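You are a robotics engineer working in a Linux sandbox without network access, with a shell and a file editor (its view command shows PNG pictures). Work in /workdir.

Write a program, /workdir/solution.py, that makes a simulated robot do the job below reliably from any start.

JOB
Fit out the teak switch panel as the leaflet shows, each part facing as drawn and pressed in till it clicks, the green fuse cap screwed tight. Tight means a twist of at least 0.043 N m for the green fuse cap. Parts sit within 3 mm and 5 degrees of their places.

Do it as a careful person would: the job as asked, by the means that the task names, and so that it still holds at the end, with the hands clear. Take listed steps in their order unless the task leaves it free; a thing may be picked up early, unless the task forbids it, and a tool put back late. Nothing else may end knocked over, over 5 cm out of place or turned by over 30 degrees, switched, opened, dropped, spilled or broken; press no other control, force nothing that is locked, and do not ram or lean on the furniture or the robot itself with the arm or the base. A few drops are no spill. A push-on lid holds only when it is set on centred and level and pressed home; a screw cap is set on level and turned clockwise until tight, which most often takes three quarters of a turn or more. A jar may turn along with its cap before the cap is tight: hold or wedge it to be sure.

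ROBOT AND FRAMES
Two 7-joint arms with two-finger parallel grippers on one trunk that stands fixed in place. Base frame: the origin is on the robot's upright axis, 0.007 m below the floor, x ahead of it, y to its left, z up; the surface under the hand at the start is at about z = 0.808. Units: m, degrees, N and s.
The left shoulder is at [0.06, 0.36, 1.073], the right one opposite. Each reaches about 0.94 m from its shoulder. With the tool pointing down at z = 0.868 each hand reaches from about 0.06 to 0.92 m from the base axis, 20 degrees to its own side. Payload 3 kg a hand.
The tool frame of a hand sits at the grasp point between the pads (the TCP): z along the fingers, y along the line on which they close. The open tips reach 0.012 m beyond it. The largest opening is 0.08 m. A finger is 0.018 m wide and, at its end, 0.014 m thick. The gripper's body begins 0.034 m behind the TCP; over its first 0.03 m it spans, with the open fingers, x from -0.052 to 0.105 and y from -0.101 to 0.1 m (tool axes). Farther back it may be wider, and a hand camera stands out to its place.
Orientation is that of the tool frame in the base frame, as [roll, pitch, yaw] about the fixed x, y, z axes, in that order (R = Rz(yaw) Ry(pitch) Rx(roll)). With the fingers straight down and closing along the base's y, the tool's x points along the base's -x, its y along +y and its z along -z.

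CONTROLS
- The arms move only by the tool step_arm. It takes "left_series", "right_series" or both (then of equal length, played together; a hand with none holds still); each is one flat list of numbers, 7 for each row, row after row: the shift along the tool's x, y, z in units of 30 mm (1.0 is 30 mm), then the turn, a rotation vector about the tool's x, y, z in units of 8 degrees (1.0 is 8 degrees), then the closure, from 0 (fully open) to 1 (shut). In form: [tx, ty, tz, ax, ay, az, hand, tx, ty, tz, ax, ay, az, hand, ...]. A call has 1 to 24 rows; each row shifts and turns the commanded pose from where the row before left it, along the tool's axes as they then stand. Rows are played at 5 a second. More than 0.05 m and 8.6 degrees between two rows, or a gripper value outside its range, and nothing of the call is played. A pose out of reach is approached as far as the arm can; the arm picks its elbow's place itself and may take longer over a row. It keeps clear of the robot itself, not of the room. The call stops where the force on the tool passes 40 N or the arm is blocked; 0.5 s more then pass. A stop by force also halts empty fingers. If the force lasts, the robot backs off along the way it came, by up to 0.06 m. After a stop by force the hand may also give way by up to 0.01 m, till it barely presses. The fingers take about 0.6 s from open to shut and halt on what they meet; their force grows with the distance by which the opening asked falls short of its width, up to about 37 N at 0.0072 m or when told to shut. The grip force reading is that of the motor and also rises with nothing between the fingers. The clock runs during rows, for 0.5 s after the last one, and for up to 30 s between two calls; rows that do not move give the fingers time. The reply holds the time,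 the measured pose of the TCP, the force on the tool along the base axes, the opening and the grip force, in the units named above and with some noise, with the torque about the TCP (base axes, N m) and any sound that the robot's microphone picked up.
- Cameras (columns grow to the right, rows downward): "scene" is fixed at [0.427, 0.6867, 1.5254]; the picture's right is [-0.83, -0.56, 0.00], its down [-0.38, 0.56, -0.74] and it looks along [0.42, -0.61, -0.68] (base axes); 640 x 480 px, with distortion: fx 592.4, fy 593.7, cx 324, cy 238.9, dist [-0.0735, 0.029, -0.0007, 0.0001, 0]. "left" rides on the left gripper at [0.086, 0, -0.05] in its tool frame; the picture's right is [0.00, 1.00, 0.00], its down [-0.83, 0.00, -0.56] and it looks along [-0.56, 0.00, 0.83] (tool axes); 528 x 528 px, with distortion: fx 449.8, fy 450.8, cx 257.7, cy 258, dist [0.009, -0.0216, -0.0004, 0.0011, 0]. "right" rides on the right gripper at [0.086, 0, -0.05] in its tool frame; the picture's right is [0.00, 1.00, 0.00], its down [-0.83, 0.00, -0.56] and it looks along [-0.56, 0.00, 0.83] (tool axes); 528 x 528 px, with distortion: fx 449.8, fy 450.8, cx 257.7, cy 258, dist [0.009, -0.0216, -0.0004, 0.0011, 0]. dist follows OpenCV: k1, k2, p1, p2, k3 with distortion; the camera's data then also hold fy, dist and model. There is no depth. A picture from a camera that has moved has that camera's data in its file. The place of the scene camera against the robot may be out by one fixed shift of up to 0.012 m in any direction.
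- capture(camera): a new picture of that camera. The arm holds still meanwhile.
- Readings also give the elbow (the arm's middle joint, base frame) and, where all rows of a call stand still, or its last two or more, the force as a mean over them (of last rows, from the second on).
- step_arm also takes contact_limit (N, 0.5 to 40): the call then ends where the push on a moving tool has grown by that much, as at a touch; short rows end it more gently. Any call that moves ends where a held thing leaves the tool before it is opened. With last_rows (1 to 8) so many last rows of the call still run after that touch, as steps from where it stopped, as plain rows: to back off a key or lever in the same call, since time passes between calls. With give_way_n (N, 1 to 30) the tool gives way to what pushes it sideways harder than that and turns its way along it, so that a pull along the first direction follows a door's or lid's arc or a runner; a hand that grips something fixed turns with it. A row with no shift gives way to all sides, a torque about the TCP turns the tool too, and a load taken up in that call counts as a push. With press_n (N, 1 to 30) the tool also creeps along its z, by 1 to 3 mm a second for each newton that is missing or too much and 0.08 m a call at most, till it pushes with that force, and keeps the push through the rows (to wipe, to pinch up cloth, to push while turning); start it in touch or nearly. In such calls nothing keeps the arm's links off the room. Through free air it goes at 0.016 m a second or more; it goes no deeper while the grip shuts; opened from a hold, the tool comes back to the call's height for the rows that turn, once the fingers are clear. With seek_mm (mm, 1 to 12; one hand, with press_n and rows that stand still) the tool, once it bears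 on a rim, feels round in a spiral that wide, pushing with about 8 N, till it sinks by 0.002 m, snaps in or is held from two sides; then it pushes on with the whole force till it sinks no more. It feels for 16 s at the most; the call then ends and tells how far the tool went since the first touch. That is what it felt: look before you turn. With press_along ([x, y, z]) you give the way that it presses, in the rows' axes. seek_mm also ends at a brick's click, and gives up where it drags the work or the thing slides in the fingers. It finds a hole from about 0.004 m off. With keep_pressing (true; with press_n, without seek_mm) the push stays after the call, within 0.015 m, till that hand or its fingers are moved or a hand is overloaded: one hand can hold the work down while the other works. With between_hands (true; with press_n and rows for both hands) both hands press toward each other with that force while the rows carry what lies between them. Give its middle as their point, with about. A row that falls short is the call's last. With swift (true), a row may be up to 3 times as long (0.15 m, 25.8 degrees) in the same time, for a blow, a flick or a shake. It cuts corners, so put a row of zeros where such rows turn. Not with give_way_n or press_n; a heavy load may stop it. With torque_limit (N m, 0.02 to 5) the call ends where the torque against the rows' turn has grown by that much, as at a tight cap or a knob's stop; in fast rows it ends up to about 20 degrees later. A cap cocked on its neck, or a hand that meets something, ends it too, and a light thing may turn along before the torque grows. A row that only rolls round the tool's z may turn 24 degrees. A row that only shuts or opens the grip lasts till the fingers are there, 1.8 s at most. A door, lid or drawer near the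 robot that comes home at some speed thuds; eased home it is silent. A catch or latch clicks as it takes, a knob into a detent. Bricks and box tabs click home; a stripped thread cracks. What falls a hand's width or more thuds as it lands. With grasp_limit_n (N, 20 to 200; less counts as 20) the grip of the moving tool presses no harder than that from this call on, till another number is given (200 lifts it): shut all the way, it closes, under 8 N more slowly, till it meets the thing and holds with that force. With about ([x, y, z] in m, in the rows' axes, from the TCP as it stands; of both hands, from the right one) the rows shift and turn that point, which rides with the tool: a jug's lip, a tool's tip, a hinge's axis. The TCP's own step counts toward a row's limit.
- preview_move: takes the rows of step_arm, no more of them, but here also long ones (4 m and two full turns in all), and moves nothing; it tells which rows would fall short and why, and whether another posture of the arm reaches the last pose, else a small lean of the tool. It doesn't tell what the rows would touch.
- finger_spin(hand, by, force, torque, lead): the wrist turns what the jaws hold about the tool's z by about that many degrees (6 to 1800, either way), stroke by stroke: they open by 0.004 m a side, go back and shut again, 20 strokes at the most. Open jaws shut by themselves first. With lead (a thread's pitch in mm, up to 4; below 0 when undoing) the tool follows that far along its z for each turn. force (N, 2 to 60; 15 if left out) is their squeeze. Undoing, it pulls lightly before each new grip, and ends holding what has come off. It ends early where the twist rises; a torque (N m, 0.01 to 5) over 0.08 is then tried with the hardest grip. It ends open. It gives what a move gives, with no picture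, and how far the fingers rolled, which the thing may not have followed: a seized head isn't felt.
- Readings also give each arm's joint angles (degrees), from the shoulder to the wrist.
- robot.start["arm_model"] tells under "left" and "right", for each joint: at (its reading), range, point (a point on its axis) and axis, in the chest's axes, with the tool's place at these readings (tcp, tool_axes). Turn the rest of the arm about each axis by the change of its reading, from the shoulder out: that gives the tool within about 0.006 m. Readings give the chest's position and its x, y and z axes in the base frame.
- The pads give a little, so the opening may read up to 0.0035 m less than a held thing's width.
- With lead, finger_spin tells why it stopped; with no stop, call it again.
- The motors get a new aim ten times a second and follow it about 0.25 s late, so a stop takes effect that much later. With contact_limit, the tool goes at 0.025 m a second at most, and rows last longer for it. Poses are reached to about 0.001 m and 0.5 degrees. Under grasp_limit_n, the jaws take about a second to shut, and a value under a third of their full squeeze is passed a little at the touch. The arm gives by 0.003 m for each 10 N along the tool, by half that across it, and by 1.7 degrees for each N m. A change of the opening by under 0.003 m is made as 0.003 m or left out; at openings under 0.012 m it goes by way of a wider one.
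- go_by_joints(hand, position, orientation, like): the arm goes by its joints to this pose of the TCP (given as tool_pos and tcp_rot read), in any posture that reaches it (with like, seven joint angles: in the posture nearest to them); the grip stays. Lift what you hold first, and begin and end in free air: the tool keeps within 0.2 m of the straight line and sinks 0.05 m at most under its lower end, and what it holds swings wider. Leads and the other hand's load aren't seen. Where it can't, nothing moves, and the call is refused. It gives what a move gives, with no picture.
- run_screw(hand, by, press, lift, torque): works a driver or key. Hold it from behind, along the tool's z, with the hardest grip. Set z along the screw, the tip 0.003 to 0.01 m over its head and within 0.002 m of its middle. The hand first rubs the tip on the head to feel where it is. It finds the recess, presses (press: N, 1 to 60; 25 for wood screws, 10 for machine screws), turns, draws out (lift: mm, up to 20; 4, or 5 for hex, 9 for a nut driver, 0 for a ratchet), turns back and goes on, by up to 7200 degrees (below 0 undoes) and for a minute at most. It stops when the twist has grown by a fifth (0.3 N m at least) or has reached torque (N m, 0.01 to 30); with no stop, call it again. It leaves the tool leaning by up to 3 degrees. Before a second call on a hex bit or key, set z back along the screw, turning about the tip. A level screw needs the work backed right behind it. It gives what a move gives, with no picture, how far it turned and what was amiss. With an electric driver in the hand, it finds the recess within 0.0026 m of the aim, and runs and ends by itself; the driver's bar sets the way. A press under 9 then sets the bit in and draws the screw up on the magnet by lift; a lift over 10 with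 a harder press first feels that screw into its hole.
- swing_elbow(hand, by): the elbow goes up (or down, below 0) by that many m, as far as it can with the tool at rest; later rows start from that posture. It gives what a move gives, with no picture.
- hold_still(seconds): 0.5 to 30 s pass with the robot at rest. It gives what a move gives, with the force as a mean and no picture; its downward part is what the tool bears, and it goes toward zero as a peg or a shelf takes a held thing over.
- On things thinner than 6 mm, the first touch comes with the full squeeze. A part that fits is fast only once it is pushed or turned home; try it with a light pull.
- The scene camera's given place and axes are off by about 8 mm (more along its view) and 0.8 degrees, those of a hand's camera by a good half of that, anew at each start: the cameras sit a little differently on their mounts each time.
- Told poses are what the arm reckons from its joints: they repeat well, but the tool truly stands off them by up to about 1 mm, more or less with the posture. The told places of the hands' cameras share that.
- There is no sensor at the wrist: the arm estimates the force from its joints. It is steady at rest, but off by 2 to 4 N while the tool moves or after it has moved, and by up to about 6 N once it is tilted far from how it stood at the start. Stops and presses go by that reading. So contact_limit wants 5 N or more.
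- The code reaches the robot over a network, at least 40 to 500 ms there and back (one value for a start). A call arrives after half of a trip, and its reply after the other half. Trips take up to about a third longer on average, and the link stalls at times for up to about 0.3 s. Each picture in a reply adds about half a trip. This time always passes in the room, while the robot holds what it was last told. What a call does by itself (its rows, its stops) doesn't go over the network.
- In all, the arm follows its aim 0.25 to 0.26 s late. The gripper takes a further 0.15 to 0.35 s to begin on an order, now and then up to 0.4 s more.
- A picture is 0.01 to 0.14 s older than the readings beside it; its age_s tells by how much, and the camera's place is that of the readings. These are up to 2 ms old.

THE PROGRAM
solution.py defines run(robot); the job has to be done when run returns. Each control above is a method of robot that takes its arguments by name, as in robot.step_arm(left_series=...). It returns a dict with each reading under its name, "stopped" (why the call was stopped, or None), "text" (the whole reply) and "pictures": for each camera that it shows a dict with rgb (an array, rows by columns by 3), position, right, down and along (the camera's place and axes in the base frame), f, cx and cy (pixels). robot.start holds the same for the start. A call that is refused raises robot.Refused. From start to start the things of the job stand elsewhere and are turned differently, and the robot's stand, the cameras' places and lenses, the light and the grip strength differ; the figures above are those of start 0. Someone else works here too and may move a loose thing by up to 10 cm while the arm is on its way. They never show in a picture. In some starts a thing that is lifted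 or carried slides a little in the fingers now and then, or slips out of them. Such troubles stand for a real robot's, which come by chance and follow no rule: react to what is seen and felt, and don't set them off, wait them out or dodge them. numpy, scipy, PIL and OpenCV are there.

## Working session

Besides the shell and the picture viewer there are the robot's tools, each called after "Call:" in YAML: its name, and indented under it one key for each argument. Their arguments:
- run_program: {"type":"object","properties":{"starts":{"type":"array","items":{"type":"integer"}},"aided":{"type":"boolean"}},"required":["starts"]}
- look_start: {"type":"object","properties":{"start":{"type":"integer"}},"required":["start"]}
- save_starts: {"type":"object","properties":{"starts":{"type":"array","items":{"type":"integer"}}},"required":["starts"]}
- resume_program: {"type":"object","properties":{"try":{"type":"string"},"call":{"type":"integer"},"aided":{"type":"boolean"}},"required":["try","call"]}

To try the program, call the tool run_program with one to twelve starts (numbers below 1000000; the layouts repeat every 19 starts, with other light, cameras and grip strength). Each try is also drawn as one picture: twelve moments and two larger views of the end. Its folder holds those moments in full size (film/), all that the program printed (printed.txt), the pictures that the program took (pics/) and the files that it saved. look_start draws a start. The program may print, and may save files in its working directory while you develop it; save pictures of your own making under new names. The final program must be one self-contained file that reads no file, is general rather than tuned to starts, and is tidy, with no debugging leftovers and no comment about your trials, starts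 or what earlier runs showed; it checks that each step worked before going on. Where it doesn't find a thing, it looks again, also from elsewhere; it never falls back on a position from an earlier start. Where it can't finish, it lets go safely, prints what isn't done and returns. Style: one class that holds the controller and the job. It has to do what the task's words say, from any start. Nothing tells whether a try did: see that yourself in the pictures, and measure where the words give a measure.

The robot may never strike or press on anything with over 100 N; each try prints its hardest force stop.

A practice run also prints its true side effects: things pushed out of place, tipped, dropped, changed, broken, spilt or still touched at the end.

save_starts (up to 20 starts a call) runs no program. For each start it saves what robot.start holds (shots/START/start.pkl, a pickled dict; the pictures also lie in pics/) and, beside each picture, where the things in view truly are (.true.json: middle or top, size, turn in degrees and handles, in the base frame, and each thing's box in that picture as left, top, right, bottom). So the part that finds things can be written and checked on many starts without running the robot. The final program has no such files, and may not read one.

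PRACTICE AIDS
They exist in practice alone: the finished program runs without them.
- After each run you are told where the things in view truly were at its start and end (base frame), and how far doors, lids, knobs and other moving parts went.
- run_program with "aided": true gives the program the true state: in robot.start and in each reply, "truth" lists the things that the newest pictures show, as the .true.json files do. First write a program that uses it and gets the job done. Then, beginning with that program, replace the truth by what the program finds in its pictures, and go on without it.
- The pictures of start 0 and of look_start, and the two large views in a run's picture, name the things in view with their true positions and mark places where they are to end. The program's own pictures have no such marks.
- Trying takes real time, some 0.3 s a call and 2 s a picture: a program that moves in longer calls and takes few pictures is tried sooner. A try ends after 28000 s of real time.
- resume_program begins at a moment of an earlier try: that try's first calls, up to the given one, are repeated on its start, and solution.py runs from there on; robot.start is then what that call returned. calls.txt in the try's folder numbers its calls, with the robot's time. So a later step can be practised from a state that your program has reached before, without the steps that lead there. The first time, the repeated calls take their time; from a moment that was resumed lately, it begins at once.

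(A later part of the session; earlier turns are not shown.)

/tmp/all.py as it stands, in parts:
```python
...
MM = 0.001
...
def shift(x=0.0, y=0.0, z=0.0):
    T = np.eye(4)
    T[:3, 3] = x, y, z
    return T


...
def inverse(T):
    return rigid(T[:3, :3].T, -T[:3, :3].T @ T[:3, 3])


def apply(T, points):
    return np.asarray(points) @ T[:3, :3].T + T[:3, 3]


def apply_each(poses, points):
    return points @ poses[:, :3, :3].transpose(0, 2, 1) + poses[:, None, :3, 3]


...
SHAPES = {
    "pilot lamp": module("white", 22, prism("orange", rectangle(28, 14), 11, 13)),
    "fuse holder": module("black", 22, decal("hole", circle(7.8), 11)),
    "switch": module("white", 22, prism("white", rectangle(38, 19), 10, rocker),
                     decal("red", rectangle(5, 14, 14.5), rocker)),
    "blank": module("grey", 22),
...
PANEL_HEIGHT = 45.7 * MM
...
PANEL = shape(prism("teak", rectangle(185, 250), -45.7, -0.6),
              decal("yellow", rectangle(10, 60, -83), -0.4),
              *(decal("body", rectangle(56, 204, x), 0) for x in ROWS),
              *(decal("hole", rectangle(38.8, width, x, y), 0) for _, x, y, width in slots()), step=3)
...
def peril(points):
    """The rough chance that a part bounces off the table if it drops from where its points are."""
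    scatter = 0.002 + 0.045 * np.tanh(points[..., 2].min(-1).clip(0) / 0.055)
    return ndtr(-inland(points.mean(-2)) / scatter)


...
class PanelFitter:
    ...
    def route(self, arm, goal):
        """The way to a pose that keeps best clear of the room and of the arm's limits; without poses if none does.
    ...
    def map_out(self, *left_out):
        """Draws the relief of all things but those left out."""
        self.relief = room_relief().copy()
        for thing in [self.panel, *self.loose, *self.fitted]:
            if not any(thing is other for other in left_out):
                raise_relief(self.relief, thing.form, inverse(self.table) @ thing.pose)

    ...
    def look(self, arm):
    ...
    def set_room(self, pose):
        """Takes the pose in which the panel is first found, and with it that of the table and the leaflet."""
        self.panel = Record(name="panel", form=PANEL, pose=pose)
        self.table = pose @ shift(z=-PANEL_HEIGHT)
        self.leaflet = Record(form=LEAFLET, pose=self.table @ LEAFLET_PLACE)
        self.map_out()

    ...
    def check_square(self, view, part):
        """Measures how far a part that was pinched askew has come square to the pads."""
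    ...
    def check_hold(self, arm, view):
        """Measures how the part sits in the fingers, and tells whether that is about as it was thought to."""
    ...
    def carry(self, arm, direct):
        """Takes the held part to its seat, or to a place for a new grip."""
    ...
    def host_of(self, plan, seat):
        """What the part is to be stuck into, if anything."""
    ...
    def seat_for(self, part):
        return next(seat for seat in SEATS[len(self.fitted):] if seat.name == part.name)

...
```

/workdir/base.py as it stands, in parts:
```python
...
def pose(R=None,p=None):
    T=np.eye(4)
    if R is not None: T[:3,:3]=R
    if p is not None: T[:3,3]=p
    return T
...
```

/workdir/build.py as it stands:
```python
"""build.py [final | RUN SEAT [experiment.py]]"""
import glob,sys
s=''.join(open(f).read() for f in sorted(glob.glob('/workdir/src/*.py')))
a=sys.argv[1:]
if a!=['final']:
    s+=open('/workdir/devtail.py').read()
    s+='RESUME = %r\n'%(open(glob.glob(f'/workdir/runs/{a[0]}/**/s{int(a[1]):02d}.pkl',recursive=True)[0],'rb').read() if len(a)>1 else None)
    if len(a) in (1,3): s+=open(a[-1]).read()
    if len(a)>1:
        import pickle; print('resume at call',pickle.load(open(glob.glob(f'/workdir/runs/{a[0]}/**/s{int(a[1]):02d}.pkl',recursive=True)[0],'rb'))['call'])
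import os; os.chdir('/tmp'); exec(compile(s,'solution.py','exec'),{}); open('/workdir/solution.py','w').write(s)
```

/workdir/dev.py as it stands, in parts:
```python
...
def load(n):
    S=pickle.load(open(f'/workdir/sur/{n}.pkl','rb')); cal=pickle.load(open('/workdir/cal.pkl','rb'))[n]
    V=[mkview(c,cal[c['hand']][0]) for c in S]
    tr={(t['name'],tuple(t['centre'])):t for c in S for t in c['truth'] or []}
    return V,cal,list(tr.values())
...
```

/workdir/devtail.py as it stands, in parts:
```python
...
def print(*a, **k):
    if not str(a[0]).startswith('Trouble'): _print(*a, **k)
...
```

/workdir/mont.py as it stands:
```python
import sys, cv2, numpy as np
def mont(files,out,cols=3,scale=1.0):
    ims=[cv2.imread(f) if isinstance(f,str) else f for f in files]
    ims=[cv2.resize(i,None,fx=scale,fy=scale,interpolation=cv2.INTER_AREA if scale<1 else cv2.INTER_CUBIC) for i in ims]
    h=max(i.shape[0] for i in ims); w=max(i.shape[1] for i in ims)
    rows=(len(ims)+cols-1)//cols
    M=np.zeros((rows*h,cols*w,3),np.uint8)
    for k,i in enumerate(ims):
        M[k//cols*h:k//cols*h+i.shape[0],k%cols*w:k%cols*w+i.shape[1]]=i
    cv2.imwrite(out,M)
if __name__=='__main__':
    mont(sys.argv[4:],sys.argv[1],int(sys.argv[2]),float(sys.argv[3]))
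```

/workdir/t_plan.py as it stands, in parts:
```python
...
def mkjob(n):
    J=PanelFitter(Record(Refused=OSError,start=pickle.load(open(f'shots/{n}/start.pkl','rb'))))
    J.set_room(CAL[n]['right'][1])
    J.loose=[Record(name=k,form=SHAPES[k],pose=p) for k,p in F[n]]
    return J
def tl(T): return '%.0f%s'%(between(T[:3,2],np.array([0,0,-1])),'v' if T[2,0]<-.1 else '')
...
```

View /workdir/runs/045_start86/film.png

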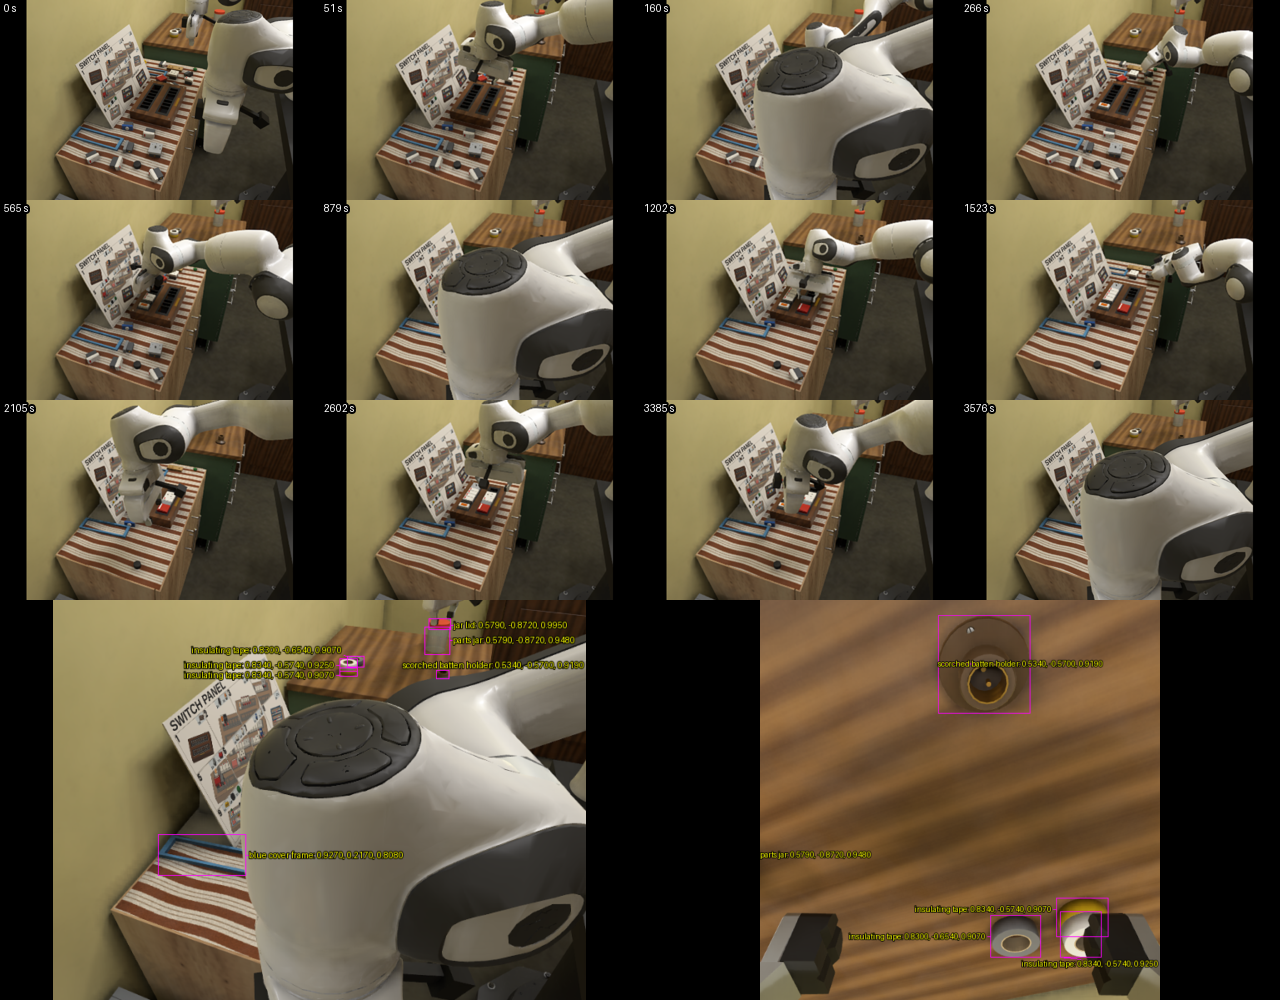

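```bash
cd /workdir && grep -n -A16 '^def peril' src/*.py; grep -n -A8 '^def inland' src/*.py; grep -n -A14 '^def through' src/*.py; cat t_route.py; cat t_risk.py
```

```text
src/d_arm.py:234:def peril(points):
src/d_arm.py-235-    """The rough chance that a part bounces off the table if it drops from where its points are."""
src/d_arm.py-236-    scatter = 0.002 + 0.045 * np.tanh(points[..., 2].min(-1).clip(0) / 0.055)
src/d_arm.py-237-    return ndtr(-inland(points.mean(-2)) / scatter)
src/d_arm.py-238-
src/d_arm.py-239-
src/d_arm.py-240-@functools.cache
src/d_arm.py-241-def room_relief():
src/d_arm.py-242-    """The table with the leaflet, the wall behind it and the cabinet on its right."""
src/d_arm.py-243-    cells = relief_cells()
src/d_arm.py-244-    relief = np.full((len(MARGINS), *CELLS), -0.05, np.float32)
src/d_arm.py-245-    for layer, margin in zip(relief, MARGINS):
src/d_arm.py-246-        layer[inland(cells) > -margin] = margin
src/d_arm.py-247-        layer[cells[..., 1] < margin - 0.44] = margin + 0.095
src/d_arm.py-248-        layer[cells[..., 0] > 0.278 - margin] = 1
src/d_arm.py-249-        layer[(cells[..., 0] > 0.23) & (abs(cells[..., 1]) < 0.21 + margin)] = 0.3
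src/d_arm.py-250-    raise_relief(relief, LEAFLET, LEAFLET_PLACE)
src/d_arm.py:229:def inland(points):
src/d_arm.py-230-    """How far points lie inside the table's edge."""
src/d_arm.py-231-    return (TABLE_HALF - abs(points[..., :2] - TABLE_MIDDLE)).min(-1)
src/d_arm.py-232-
src/d_arm.py-233-
src/d_arm.py-234-def peril(points):
src/d_arm.py-235-    """The rough chance that a part bounces off the table if it drops from where its points are."""
src/d_arm.py-236-    scatter = 0.002 + 0.045 * np.tanh(points[..., 2].min(-1).clip(0) / 0.055)
src/d_arm.py-237-    return ndtr(-inland(points.mean(-2)) / scatter)
src/d_arm.py:98:def through(stops):
src/d_arm.py-99-    """Closely spaced poses along stops that are given as position, lean and yaw, with a pause at each."""
src/d_arm.py-100-    places = [stops[0]]
src/d_arm.py-101-    for start, goal in zip(stops, stops[1:]):
src/d_arm.py-102-        way = goal - start
src/d_arm.py-103-        turned = np.hypot(np.degrees(np.linalg.norm(way[3:6])), way[6])
src/d_arm.py-104-        count = int(max(np.linalg.norm(way[:3]) / 0.025, turned / 7)) + 1
src/d_arm.py-105-        if abs(way).max() > 1e-6 or goal is stops[-1]:
src/d_arm.py-106-            places += [*np.linspace(start, goal, 2 * count + 1), goal]
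src/d_arm.py-107-    return np.array([nudge(place[:6]) @ turn("z", place[6]) @ DOWN for place in places])
src/d_arm.py-108-
src/d_arm.py-109-
src/d_arm.py-110-def rows(poses, opening):
src/d_arm.py-111-    """The series for step_arm that leads from the first pose through the others."""
src/d_arm.py-112-    steps = [inverse(start) @ goal for start, goal in zip(poses, poses[1:])]
from t_plan import *
def risk(points):
    return peril(points)
def setup(J,c):
    fat=lambda x:Record(**x,form=SHAPES[x['name']])
    J.loose=[fat(x) for x in c['loose']]; J.fitted=[fat(x) for x in c['fitted']]; J.map_out()
    if 'low' not in c: c['start']=shift(z=np.clip(.4*inland(apply(inverse(J.table),c['start'][:3,3])),.01,.03)-.03)@c['start']
    arm=J.arms[c['arm']]; arm.aim=c['start']; arm.held=Record(name=c['name'],form=SHAPES[c['name']],grasp=c['grasp'],width=c['width']+MM)
    return arm
def go(n):
    J=mkjob(n); o=[]
    for i,c in enumerate(pickle.load(open(f'/tmp/carry_{n}.pkl','rb'))):
        arm=setup(J,c); t=time.time(); R=J.route(arm,c['goal']).poses; t=time.time()-t
        if not R: o.append((n,i,c['name'],1,1,0,t,'NO ROUTE')); continue
        R=np.array([c['start'],*R]); P=apply_each(inverse(J.table)@R@inverse(c['grasp']),arm.held.form.edge[::4]); r=risk(P); k=r.argmax()
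        m=lambda k:'%.0f,%.0f,%.0f'%(*P[k].mean(0)[:2]/MM,P[k,:,2].min()/MM)
        o.append((n,i,c['name'],r.max(),r.mean(),len(R),t,f"{arm.name[0]} {tl(R[0])}>{tl(R[-1])} {'F' if c['final'] else 'S'} from {m(0)} ({100*r[0]:.0f}) worst {m(k)} at {k}/{len(R)} to {m(-1)} ({100*r[-1]:.0f})"))
    return o
if __name__=='__main__':
    from multiprocessing import Pool
    cv2.setNumThreads(1); ns=list(map(int,sys.argv[1:])) or range(19)
    A=sum(Pool(2).map(go,ns,1),[])
    for a in sorted(A,key=lambda a:-a[3])[:16]: print('%d.%d %s max %.0f mean %.0f'%(a[0],a[1],a[2][:9],100*a[3],100*a[4]),a[7])
    B=np.array([a[3:7] for a in A if a[3]<1]); print(len(A),len(B),'mean of max %.3f, mean of mean %.3f, rows %.0f, secs %.1f'%tuple(B.mean(0)),'pcts',np.percentile(B[:,0],[25,50,75,90]))
"""plays the plans of each layout offline and stores every carry in /tmp/carry_N.pkl"""
from t_plan import *
import copy
def slim(J):
    s=lambda p:dict(name=p.name,pose=p.pose.copy())
    return dict(loose=[s(p) for p in J.loose],fitted=[s(p) for p in J.fitted])
def go(n):
    J=mkjob(n); t=time.time(); out=[]; o=[]
    for seat in SEATS:
        for k in range(8):
            try: r=J.choose(seat)
            except RuntimeError as e: o.append(str(e)); break
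            p=r.part
            d=J.plan_drag(p,r.cost>=HIT)
            if d: p.pose=d.motion@p.pose; o.append('drag '+p.name); continue
            if r.cost>=HIT: o.append('rake '+p.name); p.pose=shift(x=-.09)@p.pose; continue
            if r.cost>14: o.append('%s %.0f'%(p.name,r.cost))
            st=J.seat_for(p); host=J.host_of(r,st)
            J.loose=[x for x in J.loose if x is not p]
            out.append(dict(slim(J),n=n,name=p.name,arm=int(r.arm.name=='left'),grasp=r.grasp,width=r.width,start=J.lift_off(r.pick),low=1,
                goal=shift(z=st.entry+.016 if host else .03)@r.place@r.grasp,final=r.final,cost=r.cost))
            p.pose=r.place
            if r.final: p.pose=J.panel.pose@seat.place; J.fitted.append(p); break
            J.loose.append(p)
        else: o.append('STUCK '+seat.name)
        if len(J.fitted)<=[s is seat for s in SEATS].index(True):
            J.fitted.append(Record(name=seat.name,form=SHAPES[seat.name],pose=J.panel.pose@seat.place))
    pickle.dump(out,open(f'/tmp/carry_{n}.pkl','wb'))
    return f'{n} {time.time()-t:.0f}s {len(out)} carries: '+' | '.join(o)
if __name__=='__main__':
    from multiprocessing import Pool
    cv2.setNumThreads(1); ns=list(map(int,sys.argv[1:])) or range(19)
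    for s in Pool(2).imap(go,ns,1): print(s,flush=True)
```

```bash
cd /workdir && cat src/g_planning.py
```

```text
    # Planning.

    def free_spots(self):
        """Bare spots of the table, the roomiest first."""
        cells = relief_cells()
        free = (self.relief[0] < 3 * MM) & (inland(cells) > 0.02) & (cells[..., 0] < 0.14)
        room = cv2.distanceTransform(free.astype(np.uint8), cv2.DIST_L2, 5) * CELL
        merit = np.minimum(room, 0.05) + 0.1 * room - 0.03 * cells[..., 0] - (room < 0.02)
        for _ in range(9):
            spot = cells.reshape(-1, 2)[merit.argmax()]
            merit[np.linalg.norm(cells - spot, axis=-1) < 0.07] -= 0.5
            yield spot

    def stations(self, part):
        """Poses in which a part can be set down for a new grip, and what each costs."""
        found = [(block.pose @ BLOCK_HOLES[part.name], 0) for block in self.loose
                 if block.name == "block" and part.name in BLOCK_HOLES]
        for spot in self.free_spots():
            fee = 2 * (part.name == "socket guard") + 45 * max(0.12 - inland(spot), 0)
            fee += distance(self.table @ shift(*spot), part.pose)
            for rest in rests(part.name):
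                if rest[2, 2] < -0.5 or part.name in NARROW + WIDE and abs(rest[2, 0]) > 0.5:
                    continue
                if part.name == "fuse cap" and rest[2, 2] > 0.1:
                    continue
                span = 360 // TURNS_ALIKE[part.name] if rest[2, 2] > 0.999 else 360
                poses = np.array([shift(*spot) @ turn("z", yaw) @ rest for yaw in range(0, span, 30)])
                points = apply_each(poses, part.form.edge[::4]) * [1, 1, 0] + [0, 0, 14.5 * MM]
                costs = nearness(self.relief, points, (HIT, HIT, HIT, 1)) + HIT * (inland(points).min(1) < 0.015) + fee
                costs += 4 * (part.name == "knob" and rest[2, 2] < 0.1)
                found += [(self.table @ pose, cost) for pose, cost in zip(poses, costs) if cost < BARRED]
        return [pose for pose, _ in found], np.array([cost for _, cost in found])

    def holdings(self, part, pose, holds, nudges=NUDGES[0]):
        """For each arm and grasp, the cost and the tool pose of the best way to hold a part at a pose."""
        middle, corners = shift(*apply(pose, part.form.middle)), apply(pose, part.form.corners)
        ways = [(middle @ twist @ inverse(middle) @ pose @ alike, shift(y=aside), fee)
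                for twist, aside, fee in nudges for alike in symmetries(part.name)]
        poses, asides, fees = map(np.array, zip(*ways))
        x, y, z = poses[:, 2, :3] @ holds[:, :3, :3].T
        way, hold = np.nonzero((z < -0.05) & (x > -0.85) & (abs(y) < (0.2 if part.name in ROUND else 0.5)))
        tools = poses[way] @ holds[hold] @ asides[way]
        openings = opening_for(tools, corners)
        costs = np.full((len(self.arms), *z.shape), np.inf)
        skin = np.vstack([part.form.edge, part.form.dot])
        spans = caught(holds, skin) if len(nudges) > 1 else np.zeros(len(holds))
        for cost, arm in zip(costs, self.arms):
            near = np.flatnonzero((openings < OPEN + 3 * MM)
                                  & (np.linalg.norm(tools[:, :3, 3] - arm.shoulder, axis=1) < REACH))
            for first in range(0, len(near), 2000):
                k = near[first:first + 2000]
                efforts = self.effort(arm, tools[k], openings[k]) + self.qualms(arm, tools[k])
                pushed = np.flatnonzero(np.isfinite(efforts) & (fees[way[k]] > 0))
                efforts[pushed] += HIT * (caught(tools[k[pushed]], apply(pose, skin)) < 0.9 * spans[hold[k[pushed]]])
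                cost[way[k], hold[k]] = efforts
        costs += fees[:, None] + 2 * (1 + z) ** 4
        best = costs.argmin(1)
        return costs.min(1), poses[best] @ holds @ asides[best]

    def plan(self, part, seat, holder=None, direct=True, slack=1.5):
        """The cheapest way to bring a part to its seat, with new grips on the way where they help.

        The result tells how the part is to be picked up, and where it is to go first.
        """
        self.map_out(part)
        holds, widths, faults = grasps(part.name)
        if holder:
            holds, widths, faults = np.r_[holds, [part.grasp]], np.r_[widths, part.width], np.r_[faults, HIT]
        elif part.name in ROUND:
            part.pose = part.pose @ turn("z", heading(part.pose[2]))
        picks, tools = self.holdings(part, part.pose, holds)
        picks += faults
        if holder:
            picks[:] = np.inf
            picks[int(holder is self.arms[1]), -1] = 0
        slant = between(-holds[:, :3, 2], UP)
        sight = between(unit(holds[:, :3, :3] @ self.arms[0].mount[:3, 3]), UP)
        places = [self.panel.pose @ seat.place @ shift(z=seat.loose)]
        last = self.holdings(part, places[0], holds)[0] + (slant / 45) ** 2 + ((sight - 60) / 10).clip(0) ** 2
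        options = last[None]
        if (picks + options).min() > 4.5 or not direct:
            for nudges, enough in zip(NUDGES[1:], (1, BARRED)):
                if not holder and picks.min() > enough:
                    picks, tools = self.holdings(part, part.pose, holds, nudges)
                    picks += 1.5 * faults
            useful = (faults < 1.3) | (picks.min(0) < picks.min() + slack) | np.isfinite(last).any(0) & (slant > 25)
            stations, fees = self.stations(part)
            places += stations
            there = np.full((len(stations), *last.shape), np.inf, np.float32)
            for costs, station in zip(there, stations):
                costs[:, useful] = self.holdings(part, station, holds[useful])[0]
            for _ in range(3):
                onward = (there + faults + options.min(0)).min((1, 2))
                options = np.r_[last[None], there + (onward + fees + 3)[:, None, None]]
        totals = picks + options
        totals[0] += 0 if direct else HIT
        if totals.min() >= HIT and slack < HIT and not holder:
            return self.plan(part, seat, holder, direct, HIT)
        plans, at_edge = [], inland(apply(inverse(self.table), part.pose[:3, 3])) < 0.055
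        while len(plans) < 12 and all(totals.min() < min(plan.cost - 1, HIT) for plan in plans):
            place, arm, hold = np.unravel_index(totals.argmin(), totals.shape)
            tool = self.holdings(part, places[place], holds[[hold]])[1][arm, 0]
            plan = Record(cost=totals.min(), part=part, arm=self.arms[arm], pick=tools[arm, hold],
                          grasp=holds[hold], width=widths[hold], final=place == 0,
                          place=shift(z=-seat.loose * (place == 0)) @ tool @ inverse(holds[hold]))
            toll = 0 if holder or plan.cost >= HIT else self.toll(plan)
            plan.cost += toll
            plans.append(plan)
            totals[:, arm, np.linalg.norm((tools[arm] - plan.pick)[:, :3, :3], axis=(1, 2)) < 0.2] = np.inf
            totals[1:] += HIT * (plan.final and toll < BARRED and not at_edge)
        return min(plans, key=lambda plan: plan.cost)

    def lift_off(self, tool):
        """The pose to which a part is first lifted: lower near the table's edge, unless the panel may hide it."""
        spot = apply(inverse(self.table), tool[:3, 3])
        by_panel = (abs(spot[:2]) < PANEL.high[:2] + [0.06, 0.02]).all()
        return shift(z=0.03 if by_panel else np.clip(0.4 * inland(spot), 0.01, 0.03)) @ tool

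    def toll(self, plan):
        """What a plan costs for a hard way from where the part is picked up to where it goes."""
        held = Record(form=plan.part.form, grasp=plan.grasp, width=plan.width)
        carrier = Record(**vars(plan.arm) | {"aim": self.lift_off(plan.pick), "held": held})
        way = self.route(carrier, shift(z=0.038) @ plan.place @ plan.grasp)
        return max(way.cost - 20, 0) / 10 + 70 * max(way.peril - 0.02, 0)

    def awkwardness(self, part, pose, nudges):
        holds, _, faults = grasps(part.name)
        return (self.holdings(part, pose, holds, nudges)[0] + faults).min()

    def obstacles(self, part, poses):
        """What it costs to slide a part over the cloth through poses."""
        points = apply_each(inverse(self.table) @ poses, part.form.edge[::3]) * [1, 1, 0] + [0, 0, 7.5 * MM]
        return nearness(self.relief, points, (HIT, 3, 1, 0)).max() + HIT * (inland(points[-1]).min() < 0.01)

    def drags(self, part):
        """The ways in which the fingertips can draw a part over the cloth."""
        top = [*apply(part.pose, part.form.middle)[:2], apply(part.pose, part.form.corners)[:, 2].max()]
        tips = shift(*top) @ fingertips(range(0, 360, 15), 50)
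        for toward, length in itertools.product(range(0, 360, 15), (0.02, 0.04, 0.07)):
            way = np.array([shift(*turn("z", toward)[:3, 0] * gone) for gone in np.linspace(0, length, 10)])
            fee = self.obstacles(part, way[2:] @ part.pose) + 10 * length
            for arm in self.arms if fee < HIT else ():
                costs = np.max([self.effort(arm, step @ tips, np.zeros(len(tips))) for step in way[::3]], axis=0)
                costs += fee + self.qualms(arm, tips) + 1 + tips[:, 2, 2]
                yield Record(cost=costs.min(), arm=arm, tool=tips[costs.argmin()], motion=way[-1])

    def plan_drag(self, part, stuck):
        """The drag that makes a part easiest to pinch, if any pays. Only a stuck part need not have a flat top."""
        flat = part.name in NARROW + WIDE or part.name == "knob" and abs(part.pose[2, 2]) > 0.99
        if not (stuck or flat and abs(part.pose[2, :3]).max() > 0.98) or self.on_panel(part):
            return None
        self.map_out(part)
        best = None
        for nudges, worst in zip(NUDGES, (12, BARRED)):
            bar = min(self.awkwardness(part, part.pose, nudges), worst) - 4
            if best or bar < 0:
                break
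            for drag in self.drags(part):
                if drag.cost < bar:
                    drag.cost += self.awkwardness(part, drag.motion @ part.pose, nudges)
                if drag.cost < bar:
                    best, bar = drag, drag.cost
        return best

    def plan_rake(self, part, frame):
        """How a cover frame can be laid round a part and pulled toward the robot."""
        holds, widths, faults = grasps(frame.name)
        self.map_out(frame)
        picks, tools = self.holdings(frame, frame.pose, holds)
        self.map_out(frame, part)
        x, y, _ = apply(inverse(self.table) @ part.pose, part.form.middle)
        best = Record(cost=HIT)
        for yaw, length in itertools.product(range(-150, -29, 10), (0.06, 0.1)):
            centred = self.table @ shift(x, y) @ turn("z", yaw)
            inside = apply(inverse(centred) @ part.pose, part.form.corners)
            way = np.array([centred @ shift(y=inside[:, 1].max() - 0.086 - gone) for gone in np.linspace(0, length, 7)])
            fee = self.obstacles(frame, way) + HIT * (abs(inside[:, 0]).max() > 0.021) + 1 / length
            if fee < best.cost:
                costs, starts = self.holdings(frame, way[0], holds)
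                motion = way[-1] @ inverse(way[0])
                costs += [self.effort(arm, motion @ start, widths + PLAY) for arm, start in zip(self.arms, starts)]
                costs += picks + faults + fee
                arm, hold = np.unravel_index(costs.argmin(), costs.shape)
                if costs.min() < best.cost:
                    best = Record(cost=costs.min(), part=frame, arm=self.arms[arm], pick=tools[arm, hold],
                                  grasp=holds[hold], width=widths[hold], motion=motion,
                                  place=starts[arm, hold] @ inverse(holds[hold]))
        return best
```

```bash
cd /workdir && cat t_plan.py | head -40; cat devtail.py | head -120; cat t_noroute.py
```

```text
from dev import *
F=pickle.load(open('found2.pkl','rb')); R=pickle.load(open('refined.pkl','rb')); CAL=pickle.load(open('cal.pkl','rb'))
def mkjob(n):
    J=PanelFitter(Record(Refused=OSError,start=pickle.load(open(f'shots/{n}/start.pkl','rb'))))
    J.set_room(CAL[n]['right'][1])
    J.loose=[Record(name=k,form=SHAPES[k],pose=p) for k,p in F[n]]
    return J
def tl(T): return '%.0f%s'%(between(T[:3,2],np.array([0,0,-1])),'v' if T[2,0]<-.1 else '')
def go(n):
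    J=mkjob(n); t=time.time(); o=[]
    for seat in SEATS:
        C=[p for p in J.loose if p.name==seat.name]
        if not C: o.append('NO '+seat.name); continue
        goal=J.panel.pose@seat.place
        C.sort(key=lambda p:p.pose[0,3]); r=None
        for p in C:
            q=J.plan(p,seat)
            if r is None or q.cost<r.cost: r=q
            if r.cost<8: break
        p=r.part; p0=p.pose; s=f'{seat.name[:6]} {r.cost:.0f}'+('!!!' if r.cost>14 else '')
        for k in range(4):
            if r.cost>100: break
            s+=f' {r.arm.name[0]}{r.width*1000:.0f}/{opening_for(r.pick,apply(p.pose,p.form.corners))*1000:.0f}:{tl(r.pick)}>{tl(r.place@r.grasp)}'
            if r.final: break
            p.pose=r.place; r=J.plan(p,seat)
        if len(sys.argv)>1 or '!!!' in s: o.append(s+(' at %s'%(apply(inverse(J.table),p0[:3,3])[:2]*1000).round() if '!!!' in s else ''))
        J.loose=[x for x in J.loose if x is not p]; p.pose=goal; J.fitted.append(p)
    return f'{n} {time.time()-t:.0f}s: '+' | '.join(o)
if __name__=='__main__':
    from multiprocessing import Pool
    cv2.setNumThreads(1); ns=list(map(int,sys.argv[1:])) or range(19)
    print('\n'.join(Pool(2).map(go,ns,1)))


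# ---------------------------------------------------------------- development only
import re, pickle, time, traceback, os
np.set_printoptions(precision=1, suppress=True, linewidth=200)
_L = open('log.txt', 'w'); _S = Record(calls=0, depth=0, pics=0)
def log(*a):
    print(' ' * _S.depth + ' '.join(str(x) for x in a), file=_L, flush=True)
def _tl(T): return '%.0f%s' % (between(T[:3, 2], -UP), 'v' if T[2, 0] < -.1 else '')
def _mm(J, T): return (apply(inverse(J.table), T[:3, 3]) / MM).round(1)
class _Robot:
    def __init__(s, r): s.r = r; s.start = s.last = r.start; s.Refused = r.Refused
    def __getattr__(s, k):
        def f(**kw):
            _S.calls += 1
            try: r = getattr(s.r, k)(**kw)
            except s.Refused as e: log('#%d' % _S.calls, k, 'REFUSED', str(e)[:150]); raise
            h = 'left' if 'left_series' in kw or kw.get('hand') == 'left' else 'right'
            if r.get('truth'): _S.truth = r['truth']
            if k == 'preview_move' and 'short' in r['text']: log('#%d' % _S.calls, r['text'][:30], '...', r['text'][-150:])
            if k in ('swing_elbow', 'go_by_joints'): log('#%d' % _S.calls, k, h[0], np.round(s.last[h + '_joint angles']), np.round(r[h + '_joint angles']), 'moved %.1f' % (np.linalg.norm(np.subtract(r[h + '_tool_pos'], s.last[h + '_tool_pos'])) / MM), r['stopped'] or '')
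            if 'left_force' in r: s.last = r
            if k not in ('capture', 'preview_move', 'swing_elbow', 'go_by_joints'):
                extra = [l for l in r['text'].split('\n') if l and not l.startswith(('left', 'right', 'chest', 'clock', 'stops so'))]
                opt = {a: b for a, b in kw.items() if 'series' not in a and a != 'press_along'}
                if 'grasp_limit_n' in opt: opt = 'G%d %.0fN' % (opt['grasp_limit_n'], r[h + '_gripper_force'])
                F = np.array(r[h + '_force'])
                if opt or r['stopped'] or np.linalg.norm(F) > 7 or any('heard' in l for l in extra):
                    log('#%d' % _S.calls, k if k != 'step_arm' else '', h[0], 'CL' if list(opt) == ['contact_limit'] else opt or '', np.array(r[h + '_tool_pos']) / MM, 'F', F, 'op %.1f' % (r[h + '_opening'] / MM), re.sub(r'stopped in row (\d+) \(\w+ hand\): the force on the tool changed by as much.*got', r'TOUCH\1', ' '.join(extra))[:400])
            return r
        return f
def _overlay(view, things, name):
    im = cv2.resize((255 * (np.clip(view.rgb[..., ::-1], 0, 255) / 255) ** .8).astype(np.uint8), None, fx=1.5, fy=1.5, interpolation=cv2.INTER_CUBIC)
    for form, pose, others in things:
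        for a in (visible_edges(form, pose, view, others)[2] + .5) * 1.5 - .5:
            cv2.circle(im, tuple((a * 16).round().astype(int)), 10, (255, 0, 255), -1, cv2.LINE_AA, 4)
    cv2.imwrite('o%04d_%s.jpg' % (_S.calls, name), im[::-1, ::-1])
def _wrap(name, before=None, after=None):
    inner = getattr(PanelFitter, name)
    def outer(J, *a, **k):
        memo = before(J, *a) if before else None
        _S.depth += 1
        try:
            r = inner(J, *a, **k)
        except RuntimeError as e:
            _S.depth -= 1
            if not hasattr(e, 'told'): e.told = 1; log('!!', name, '#%d' % _S.calls, e, *(['\n joints', J.reply['left_joint angles'], J.reply['right_joint angles']] if 'arm' in str(e) else [])); print('!!', name, '#%d' % _S.calls, str(e)[:70])
            raise
        _S.depth -= 1
        if after: after(J, r, memo, *a)
        return r
    setattr(PanelFitter, name, outer)
_fit = fit
def fit(*a, **k):
    _S.fit = _fit(*a, **k); return _S.fit
def _state(J):
    slim = lambda p: {k: v for k, v in vars(p).items() if k not in ('views', 'form')}
    return dict(panel=J.panel and J.panel.pose, table=J.table, loose=[slim(p) for p in J.loose], fitted=[slim(p) for p in J.fitted],
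                arms=[dict(vars(a), held=a.held and slim(a.held)) for a in J.arms])
def _restore(J, st):
    fat = lambda d: Record(**d, form=SHAPES[d['name']])
    J.loose = [fat(d) for d in st['loose']]; J.fitted = [fat(d) for d in st['fitted']]
    J.arms = [Record(**dict(a, held=a['held'] and fat(a['held']))) for a in st['arms']]
    J.set_room(st['table'] @ shift(z=PANEL_HEIGHT) if 'table' in st else st['panel']); J.panel.pose = st['panel']; J.map_out()
def _looked(J, v, m, arm):
    d = {k: x for k, x in vars(v).items() if k not in ('rgb', 'tones', 'fingers')}
    pickle.dump(dict(view=d, opening=J.reply[arm.name + '_opening'], hand=arm.name, state=_state(J), jpg=cv2.imencode('.jpg', v.rgb.round().astype(np.uint8), [1, 97])[1], truth=getattr(_S, 'truth', None)), open('v%04d.pkl' % _S.calls, 'wb'))
_wrap('look', None, _looked)
def _fill(J, seat):
    log('== seat', len(J.fitted), seat.name, '#%d' % _S.calls, 'cpu %.0f' % time.process_time())
    pickle.dump(dict(_state(J), call=_S.calls), open('s%02d.pkl' % len(J.fitted), 'wb'))
_wrap('fill', _fill)
_wrap('survey', lambda J: [(p.name, p.pose) for p in J.loose], lambda J, r, m, *a: log('survey: missing', dict(J.amiss()), '; '.join('%s %.0f,%.0f,%.0f up%.1f r%.2f' % (p.name[:8], *_mm(J, p.pose), p.pose[2, 2], rating(p)) for p in J.loose if rating(p) < 1.55 or m and not any(n == p.name and distance(q, p.pose) < .004 for n, q in m)), '#%d cpu %.0f' % (_S.calls, time.process_time())))
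_wrap('pick', lambda J, p: log('pick', '#%d' % _S.calls, p.arm.name, p.part.name, _mm(J, p.part.pose), 'cost %.1f w %.0f/%.0f' % (p.cost, p.width / MM, opening_for(p.pick, apply(p.part.pose, p.part.form.corners)) / MM), _tl(p.pick), '>', _tl(p.place @ p.grasp), 'final' if getattr(p, 'final', 0) else _mm(J, p.place), 'tcp', p.grasp[:3, 3] / MM))
def _err(p):
    T = [t for t in getattr(_S, 'truth', []) if p.name.split()[-1] in t['name']]
    if not T: return ''
    c = apply(p.pose, p.form.middle); t = min(T, key=lambda t: np.linalg.norm(c - t['centre']))
    e = (c - t['centre']) / MM; d = between(p.pose[:3, 2], UP) - t.get('tilt', 0)
    return 'ERR %s tilt %.0f' % (e, d) if np.linalg.norm(e) > 2.3 or abs(d) > 2.5 else ''
def _rev(J, r, m, view, part):
    log('review', '#%d' % _S.calls, part.name, departure(part.pose, m, shift(*m[:3, 3])), 'sup %.2f col %.2f' % ((s := examine(part.name, part.pose, [view], J.things(part), [.3] * 6, [1])).support, s.colour), _err(part))
    _overlay(view, [(part.form, part.pose, J.things(part))], 'review')
_wrap('review', lambda J, v, p: p.pose, _rev)
def _hold(J, r, m, arm, view, *a):
    p = arm.held
    log('hold' if r else 'SLID', '#%d' % _S.calls, departure(inverse(p.grasp), inverse(m), np.eye(4)), 'sup %.2f' % p.support, 'op %.1f' % (J.reply[arm.name + '_opening'] / MM), _err(p))
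    _overlay(view, [(p.form, p.pose, [])], 'hold')
_wrap('check_hold', lambda J, arm, *a: arm.held.grasp, _hold)
def _sight(J, r, m, view, host, *c):
    log('sight', getattr(host, 'name', 'panel'), departure(r, host.pose, host.pose).round(2).tolist(), 'sup %.2f' % _S.fit.support)
    _overlay(view, [(assembly(len(J.fitted)) if host is J.panel else host.form, r, J.things(host, *J.fitted) + [(p.form, p.pose) for p in c])] + [(p.form, p.pose, []) for p in c], 'sight')
_wrap('sight', None, _sight)
def _seated(J, r, m, view, part, place, *a):
    log('seated', '#%d' % _S.calls, departure(part.pose, place, place))
    _overlay(view, [(part.form, part.pose, J.things(part))], 'seated')
_wrap('check_seated', None, _seated)
_wrap('steer', None, lambda J, r, m, arm, goal, *a: log('steer', '#%d' % _S.calls, goal[:3, 3] / MM, departure(J.tool(arm), goal, shift(*goal[:3, 3])).round(2).tolist()))
_wrap('put_down', lambda J, arm, place: log('put', '#%d' % _S.calls, _mm(J, place), 'up %.1f' % place[2, 2], _tl(place @ arm.held.grasp)))
_wrap('insert', lambda J, arm, place, *a: log('insert', '#%d' % _S.calls, _tl(place @ arm.held.grasp)), lambda J, r, *a: r or log('MISS'))
_wrap('press', lambda J, *a: log('press', '#%d' % _S.calls))
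for _n in ('drag', 'rake', 'carry', 'bring', 'free_hands', 'screw', 'set_aside', 'withdraw'): _wrap(_n)
_wrap('inspect')
_print = print
def print(*a, **k):
    if not str(a[0]).startswith('Trouble'): _print(*a, **k)
def run(robot):
    robot = _Robot(robot)
    if RESUME:
        st = pickle.loads(RESUME); _S.calls = st['call']
        PanelFitter.new_arm = PanelFitter.get_ready = lambda *a: None
        J = PanelFitter(robot); _restore(J, st)
    else:
        J = PanelFitter(robot)
    try:
        (globals().get('experiment') or PanelFitter.work)(J)
    except RuntimeError as e:
        print('ended:', str(e)[:50])
    except Exception:
        print(traceback.format_exc()[-700:])
from t_route import *
for a in sys.argv[1:]:
    n,i=map(int,a.split('.')); J=mkjob(n); c=pickle.load(open(f'/tmp/carry_{n}.pkl','rb'))[i]; arm=setup(J,c)
    mm=lambda T:(apply(inverse(J.table),T[:3,3])/MM).round()
    print(a,c['name'],arm.name,'cost %.1f'%c['cost'],mm(c['start']),tl(c['start']),'->',mm(c['goal']),tl(c['goal']),c['final'])
    for T in (c['start'],c['goal']):
        P=np.array([shift(z=z)@T for z in np.arange(0,.1,.012)]); print('  ',J.hazards(arm,P)[0].round(0),posture(arm,P).leeway[:,[0,-1]].round(1).tolist(),posture(arm,P).spin[0].round())
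    R=J.route(arm,c['goal']); print('  route',R.cost,[mm(p).tolist() for p in R.poses[::4]])
```

```bash
cd /workdir && cat dev.py | head -40; cat > t_86.py <<'E'
from t_plan import *
v=pickle.load(open(sys.argv[1],'rb')); st=v['state']
J=mkjob(0)
fat=lambda d:Record(**d,form=SHAPES[d['name']])
J.loose=[fat(d) for d in st['loose']]; J.fitted=[fat(d) for d in st['fitted']]
J.arms=[Record(**dict(a,held=a['held'] and fat(a['held']))) for a in st['arms']]
J.set_room(st['table']@shift(z=PANEL_HEIGHT)); J.panel.pose=st['panel']; J.map_out()
arm=next(a for a in J.arms if a.held); part=arm.held; seat=J.seat_for(part)
plan=J.plan(part,seat,arm,True); host=J.host_of(plan,seat)
R=J.route(arm,shift(z=seat.entry+.016 if host else .03)@plan.place@part.grasp)
print(R.cost,R.peril, PANEL.high)
P=np.array(R.poses); Q=apply_each(inverse(J.table)@P@inverse(part.grasp),part.form.edge[::4])
for i,(p,q) in enumerate(zip(P,Q)): print(i+1,(apply(inverse(J.table),p[:3,3])/MM).round(),tl(p),'low %.0f'%(q[:,2].min()/MM),'%.3f'%peril(q))
print([(p.name,(apply(inverse(J.table),p.pose[:3,3])/MM).round().tolist()) for p in J.loose])
E
python t_86.py runs/045_start86/v0625.pkl
```

```text
import glob,pickle,time,json,sys
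_src=''.join(open(f).read() for f in sorted(glob.glob('/workdir/src/*.py'))); open('/tmp/all.py','w').write(_src); exec(compile(_src,'/tmp/all.py','exec'))
from mont import mont
np.set_printoptions(precision=3,suppress=True,linewidth=170)
def draw(view,things,im=None,others=(),s=1):
    if im is None: im=cv2.resize((255*(np.clip(view.rgb[...,::-1],0,255)/255)**.8).astype(np.uint8),None,fx=s,fy=s,interpolation=cv2.INTER_CUBIC)
    for form,pose in things:
        i,p,px,n=visible_edges(form,pose,view,others)
        for a in (px+.5)*s-.5: cv2.circle(im,tuple((a*16).round().astype(int)),8,(255,0,255),-1,cv2.LINE_AA,4)
    return im
def flip(im): return im[::-1,::-1].copy()
def campose(c):
    U,_,V=np.linalg.svd(np.array([c['right'],c['down'],c['along']]).T)
    return rigid(U@V,c['position'])
def mkview(c,mount):
    return Record(tones=None,close=False,hand=c['hand'],tool=c['T'],pose=c['T']@mount,rgb=cv2.GaussianBlur(c['rgb'].astype(np.float32),(0,0),.7),fx=c['f'],fy=c['fy'],cx=c['cx'],cy=c['cy'],dist=c['dist'],fingers=[(FINGER,c['T']@turn('z',a)@shift(y=c['opening']/2)) for a in (0,180)])
NAMES={'pilot lamp module':'pilot lamp','fuse holder module':'fuse holder','white switch module':'switch','fan regulator module':'regulator','red main switch module':'main switch','grey blank module':'blank','socket module':'socket','blue bell push module':'bell push','blue cover frame':'cover frame','green fuse cap':'fuse cap','black regulator knob':'knob','yellow socket guard':'socket guard'}
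def truepose(t):
    n=NAMES[t['name']]
    return n,shift(*t['centre'])@turn('z',t['yaw']+90)@turn('x',-t.get('tilt',0))@shift(*-SHAPES[n].middle)
def load(n):
    S=pickle.load(open(f'/workdir/sur/{n}.pkl','rb')); cal=pickle.load(open('/workdir/cal.pkl','rb'))[n]
    V=[mkview(c,cal[c['hand']][0]) for c in S]
    tr={(t['name'],tuple(t['centre'])):t for c in S for t in c['truth'] or []}
    return V,cal,list(tr.values())
def crop(v,things,c,half=60,s=3,text='',others=()):
    px,ins=project(v,np.array(c)[None]); u,w=px[0].round().astype(int)
    im=draw(v,things,s=s,others=others); im=cv2.copyMakeBorder(im,*[half*s]*4,cv2.BORDER_CONSTANT)
    im=flip(im[w*s:(w+2*half)*s,u*s:(u+2*half)*s])
    cv2.putText(im,text,(3,14),0,.5,(0,255,255),1); return im
def sees(v,c,m=45):
    px,ins=project(v,np.array(c)[None]); return ins[0] and (px[0]>m).all() and px[0,0]<528-m and px[0,1]<380
def ortho(V,P,z,xr=(-.22,.36),yr=(-.5,.5),step=.0016):
    g=ground_grid(P@shift(z=z),xr,yr,step); st=[]
    for v in V:
        px,ins=project(v,g); ins&=~((px[...,1]>370)&(abs(px[...,0]-264)>130))
        c=sample(v.rgb,px); c[~ins]=np.nan; st.append(c)
    import warnings; warnings.simplefilter('ignore')
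    im=np.nan_to_num(np.nanmedian(st,0))[...,::-1].astype(np.uint8)
    for x in np.arange(-.2,.36,.1): im[int((x-xr[0])/step),::4]=(0,255,0)
17.295463370814666 0.019354990733668 [ 0.092  0.125 -0.001]
1 [-99. 358.  37.] 55v low 15 0.001
2 [-85. 354.  37.] 55v low 15 0.000
3 [-78. 352.  37.] 55v low 15 0.000
4 [-78. 352.  46.] 55v low 24 0.004
5 [-78. 352.  55.] 55v low 32 0.019
6 [-75. 344.  57.] 52v low 33 0.009
7 [-69. 328.  61.] 46v low 33 0.003
8 [-63. 313.  65.] 40v low 34 0.002
9 [-58. 297.  69.] 35v low 35 0.001
10 [-52. 281.  73.] 29v low 37 0.001
11 [-46. 265.  77.] 24v low 39 0.001
12 [-41. 249.  81.] 20v low 42 0.000
13 [-35. 233.  85.] 16 low 46 0.000
14 [-29. 217.  89.] 15 low 50 0.000
15 [-24. 201.  94.] 15 low 55 0.000
16 [-18. 185.  98.] 18 low 61 0.000
17 [-12. 170. 102.] 22 low 67 0.000
18 [ -7. 154. 106.] 27 low 73 0.000
19 [ -4. 146. 108.] 30 low 77 0.000
20 [ -7. 134. 108.] 30 low 77 0.000
21 [-13. 110. 108.] 30 low 77 0.001
22 [-20.  85. 108.] 30 low 77 0.001
23 [-26.  61. 108.] 30 low 77 0.002
24 [-33.  37. 108.] 30 low 77 0.003
25 [-39.  13. 108.] 30 low 77 0.005
26 [-43.   1. 108.] 30 low 77 0.006
27 [-43.   1. 100.] 30 low 69 0.005
28 [-43.   1.  93.] 30 low 62 0.003
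[('cover frame', [167.0, 214.0, -0.0]), ('cover frame', [164.0, -269.0, -1.0]), ('block', [3.0, -335.0, 14.0]), ('socket', [11.0, -251.0, 22.0]), ('bell push', [75.0, 161.0, 11.0]), ('switch', [106.0, -350.0, 10.0]), ('knob', [-38.0, 337.0, -0.0]), ('socket guard', [227.0, -337.0, 8.0]), ('fuse cap', [-79.0, -363.0, 8.0])]
```

```bash
cd /workdir && python - <<'E'
import pickle
v=pickle.load(open('runs/045_start86/v0625.pkl','rb'))
pickle.dump(dict(v['state'],call=624),open('runs/045_start86/s50.pkl','wb'))
E
cat > x_carry.py <<'E'
def experiment(J):
    arm = next(a for a in J.arms if a.held)
    view = J.look(arm)
    J.check_square(view, arm.held); J.check_hold(arm, view)
    J.carry(arm, True)
E
python build.py 045_start86 50 x_carry.py
```

```text
resume at call 624
```

Call:
resume_program:
  try: "045_start86"
  call: 624

```text
start 86: the program ran to its end; ended at 1261 s after 3 calls; force stops 0; side effects: sb switch3 on the floor; picture: runs/046_start86/film.png
truly, at the start (base frame, m): pilot lamp module middle [0.723, -0.15, 0.814], turned -126.0 degrees; fuse holder module middle [0.674, -0.279, 0.814], turned -31.0 degrees; white switch module middle [0.735, 0.197, 0.814], turned -88.0 degrees; white switch module middle [0.896, 0.366, 0.814], turned -39.0 degrees; white switch module middle [0.652, 0.368, 0.814], turned -135.0 degrees; white switch module middle [0.8, 0.365, 0.814], turned 5.0 degrees; fan regulator module middle [0.684, 0.276, 0.824], turned -175.0 degrees; red main switch module middle [0.799, -0.172, 0.821], turned -126.0 degrees; grey blank module middle [0.787, 0.287, 0.814], turned -172.0 degrees; white switch module middle [0.657, -0.204, 0.821], turned -100.0 degrees; socket module middle [0.748,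 -0.24, 0.819], turned -95.0 degrees; white switch module middle [0.842, -0.345, 0.814], turned -3.0 degrees; blue bell push module middle [0.834, 0.185, 0.814], turned -79.0 degrees; blue cover frame middle [0.928, 0.278, 0.808], turned -1.0 degrees; blue cover frame middle [0.899, -0.255, 0.808], turned -3.0 degrees; green fuse cap middle [0.649, -0.347, 0.812], turned 162.0 degrees
truly, at the end (base frame, m): white switch module middle [0.479, 0.259, 0.062], turned -72.0 degrees; fan regulator module middle [0.789, -0.06, 0.848], turned -93.0 degrees; socket module middle [0.748, -0.24, 0.819], turned -95.0 degrees; blue bell push module middle [0.833, 0.164, 0.814], turned -80.0 degrees; blue cover frame middle [0.927, 0.217, 0.808], turned 2.0 degrees; green fuse cap middle [0.649, -0.347, 0.812], turned 162.0 degrees; black regulator knob middle [0.728, 0.348, 0.811], turned 69.0 degrees; scorched batten holder middle [0.534, -0.57, 0.919], turned -3.0 degrees; teak switch panel middle [0.756, 0.01, 0.826], turned -93.0 degrees; jar lid middle [0.579, -0.872, 0.995], turned -3.0 degrees; switch panel leaflet middle [0.953, -0.026, 0.946], turned -91.0 degrees; parts jar middle [0.579, -0.872, 0.948], turned -3.0 degrees; insulating tape middle [0.834, -0.574, 0.925], turned -3.0 degrees; insulating tape middle [0.834, -0.574, 0.907], turned -3.0 degrees; insulating tape middle [0.83, -0.654, 0.907], turned -3.0 degrees; top tool chest drawer middle [0.613, -0.734, 0.782], slid to 0.0 (shut 0.0, open 0.475)
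truly, parts that move: top tool chest drawer slides from 0 (shut) to 475 (open) mm: 0 at the start, 0 to 0 on the way, 0 at the end
!! carry #627 the switch has left the fingers
ended: the switch has left the fingers
fitted 9 calls 627 cpu 6
```

```bash
cd /workdir && ls runs/046_start86/film; cat runs/046_start86/log.txt | cut -c1-200
```

```text
00_0s.png
01_39s.png
02_79s.png
03_105s.png
04_186s.png
05_266s.png
06_371s.png
07_565s.png
08_786s.png
09_926s.png
10_1081s.png
11_1261s.png
hold #625 [-0.1  0.3 -0.1 -0.3  0.   0.2] sup 0.62 op 44.2 
 #627  l  [739.4 204.4 900.6] F [ 0.5 -1.6  1.8] op 7.4 stopped in row 18 (left hand): the held thing left the tool; the commanded pose is now the measured one
!! carry #627 the switch has left the fingers
```

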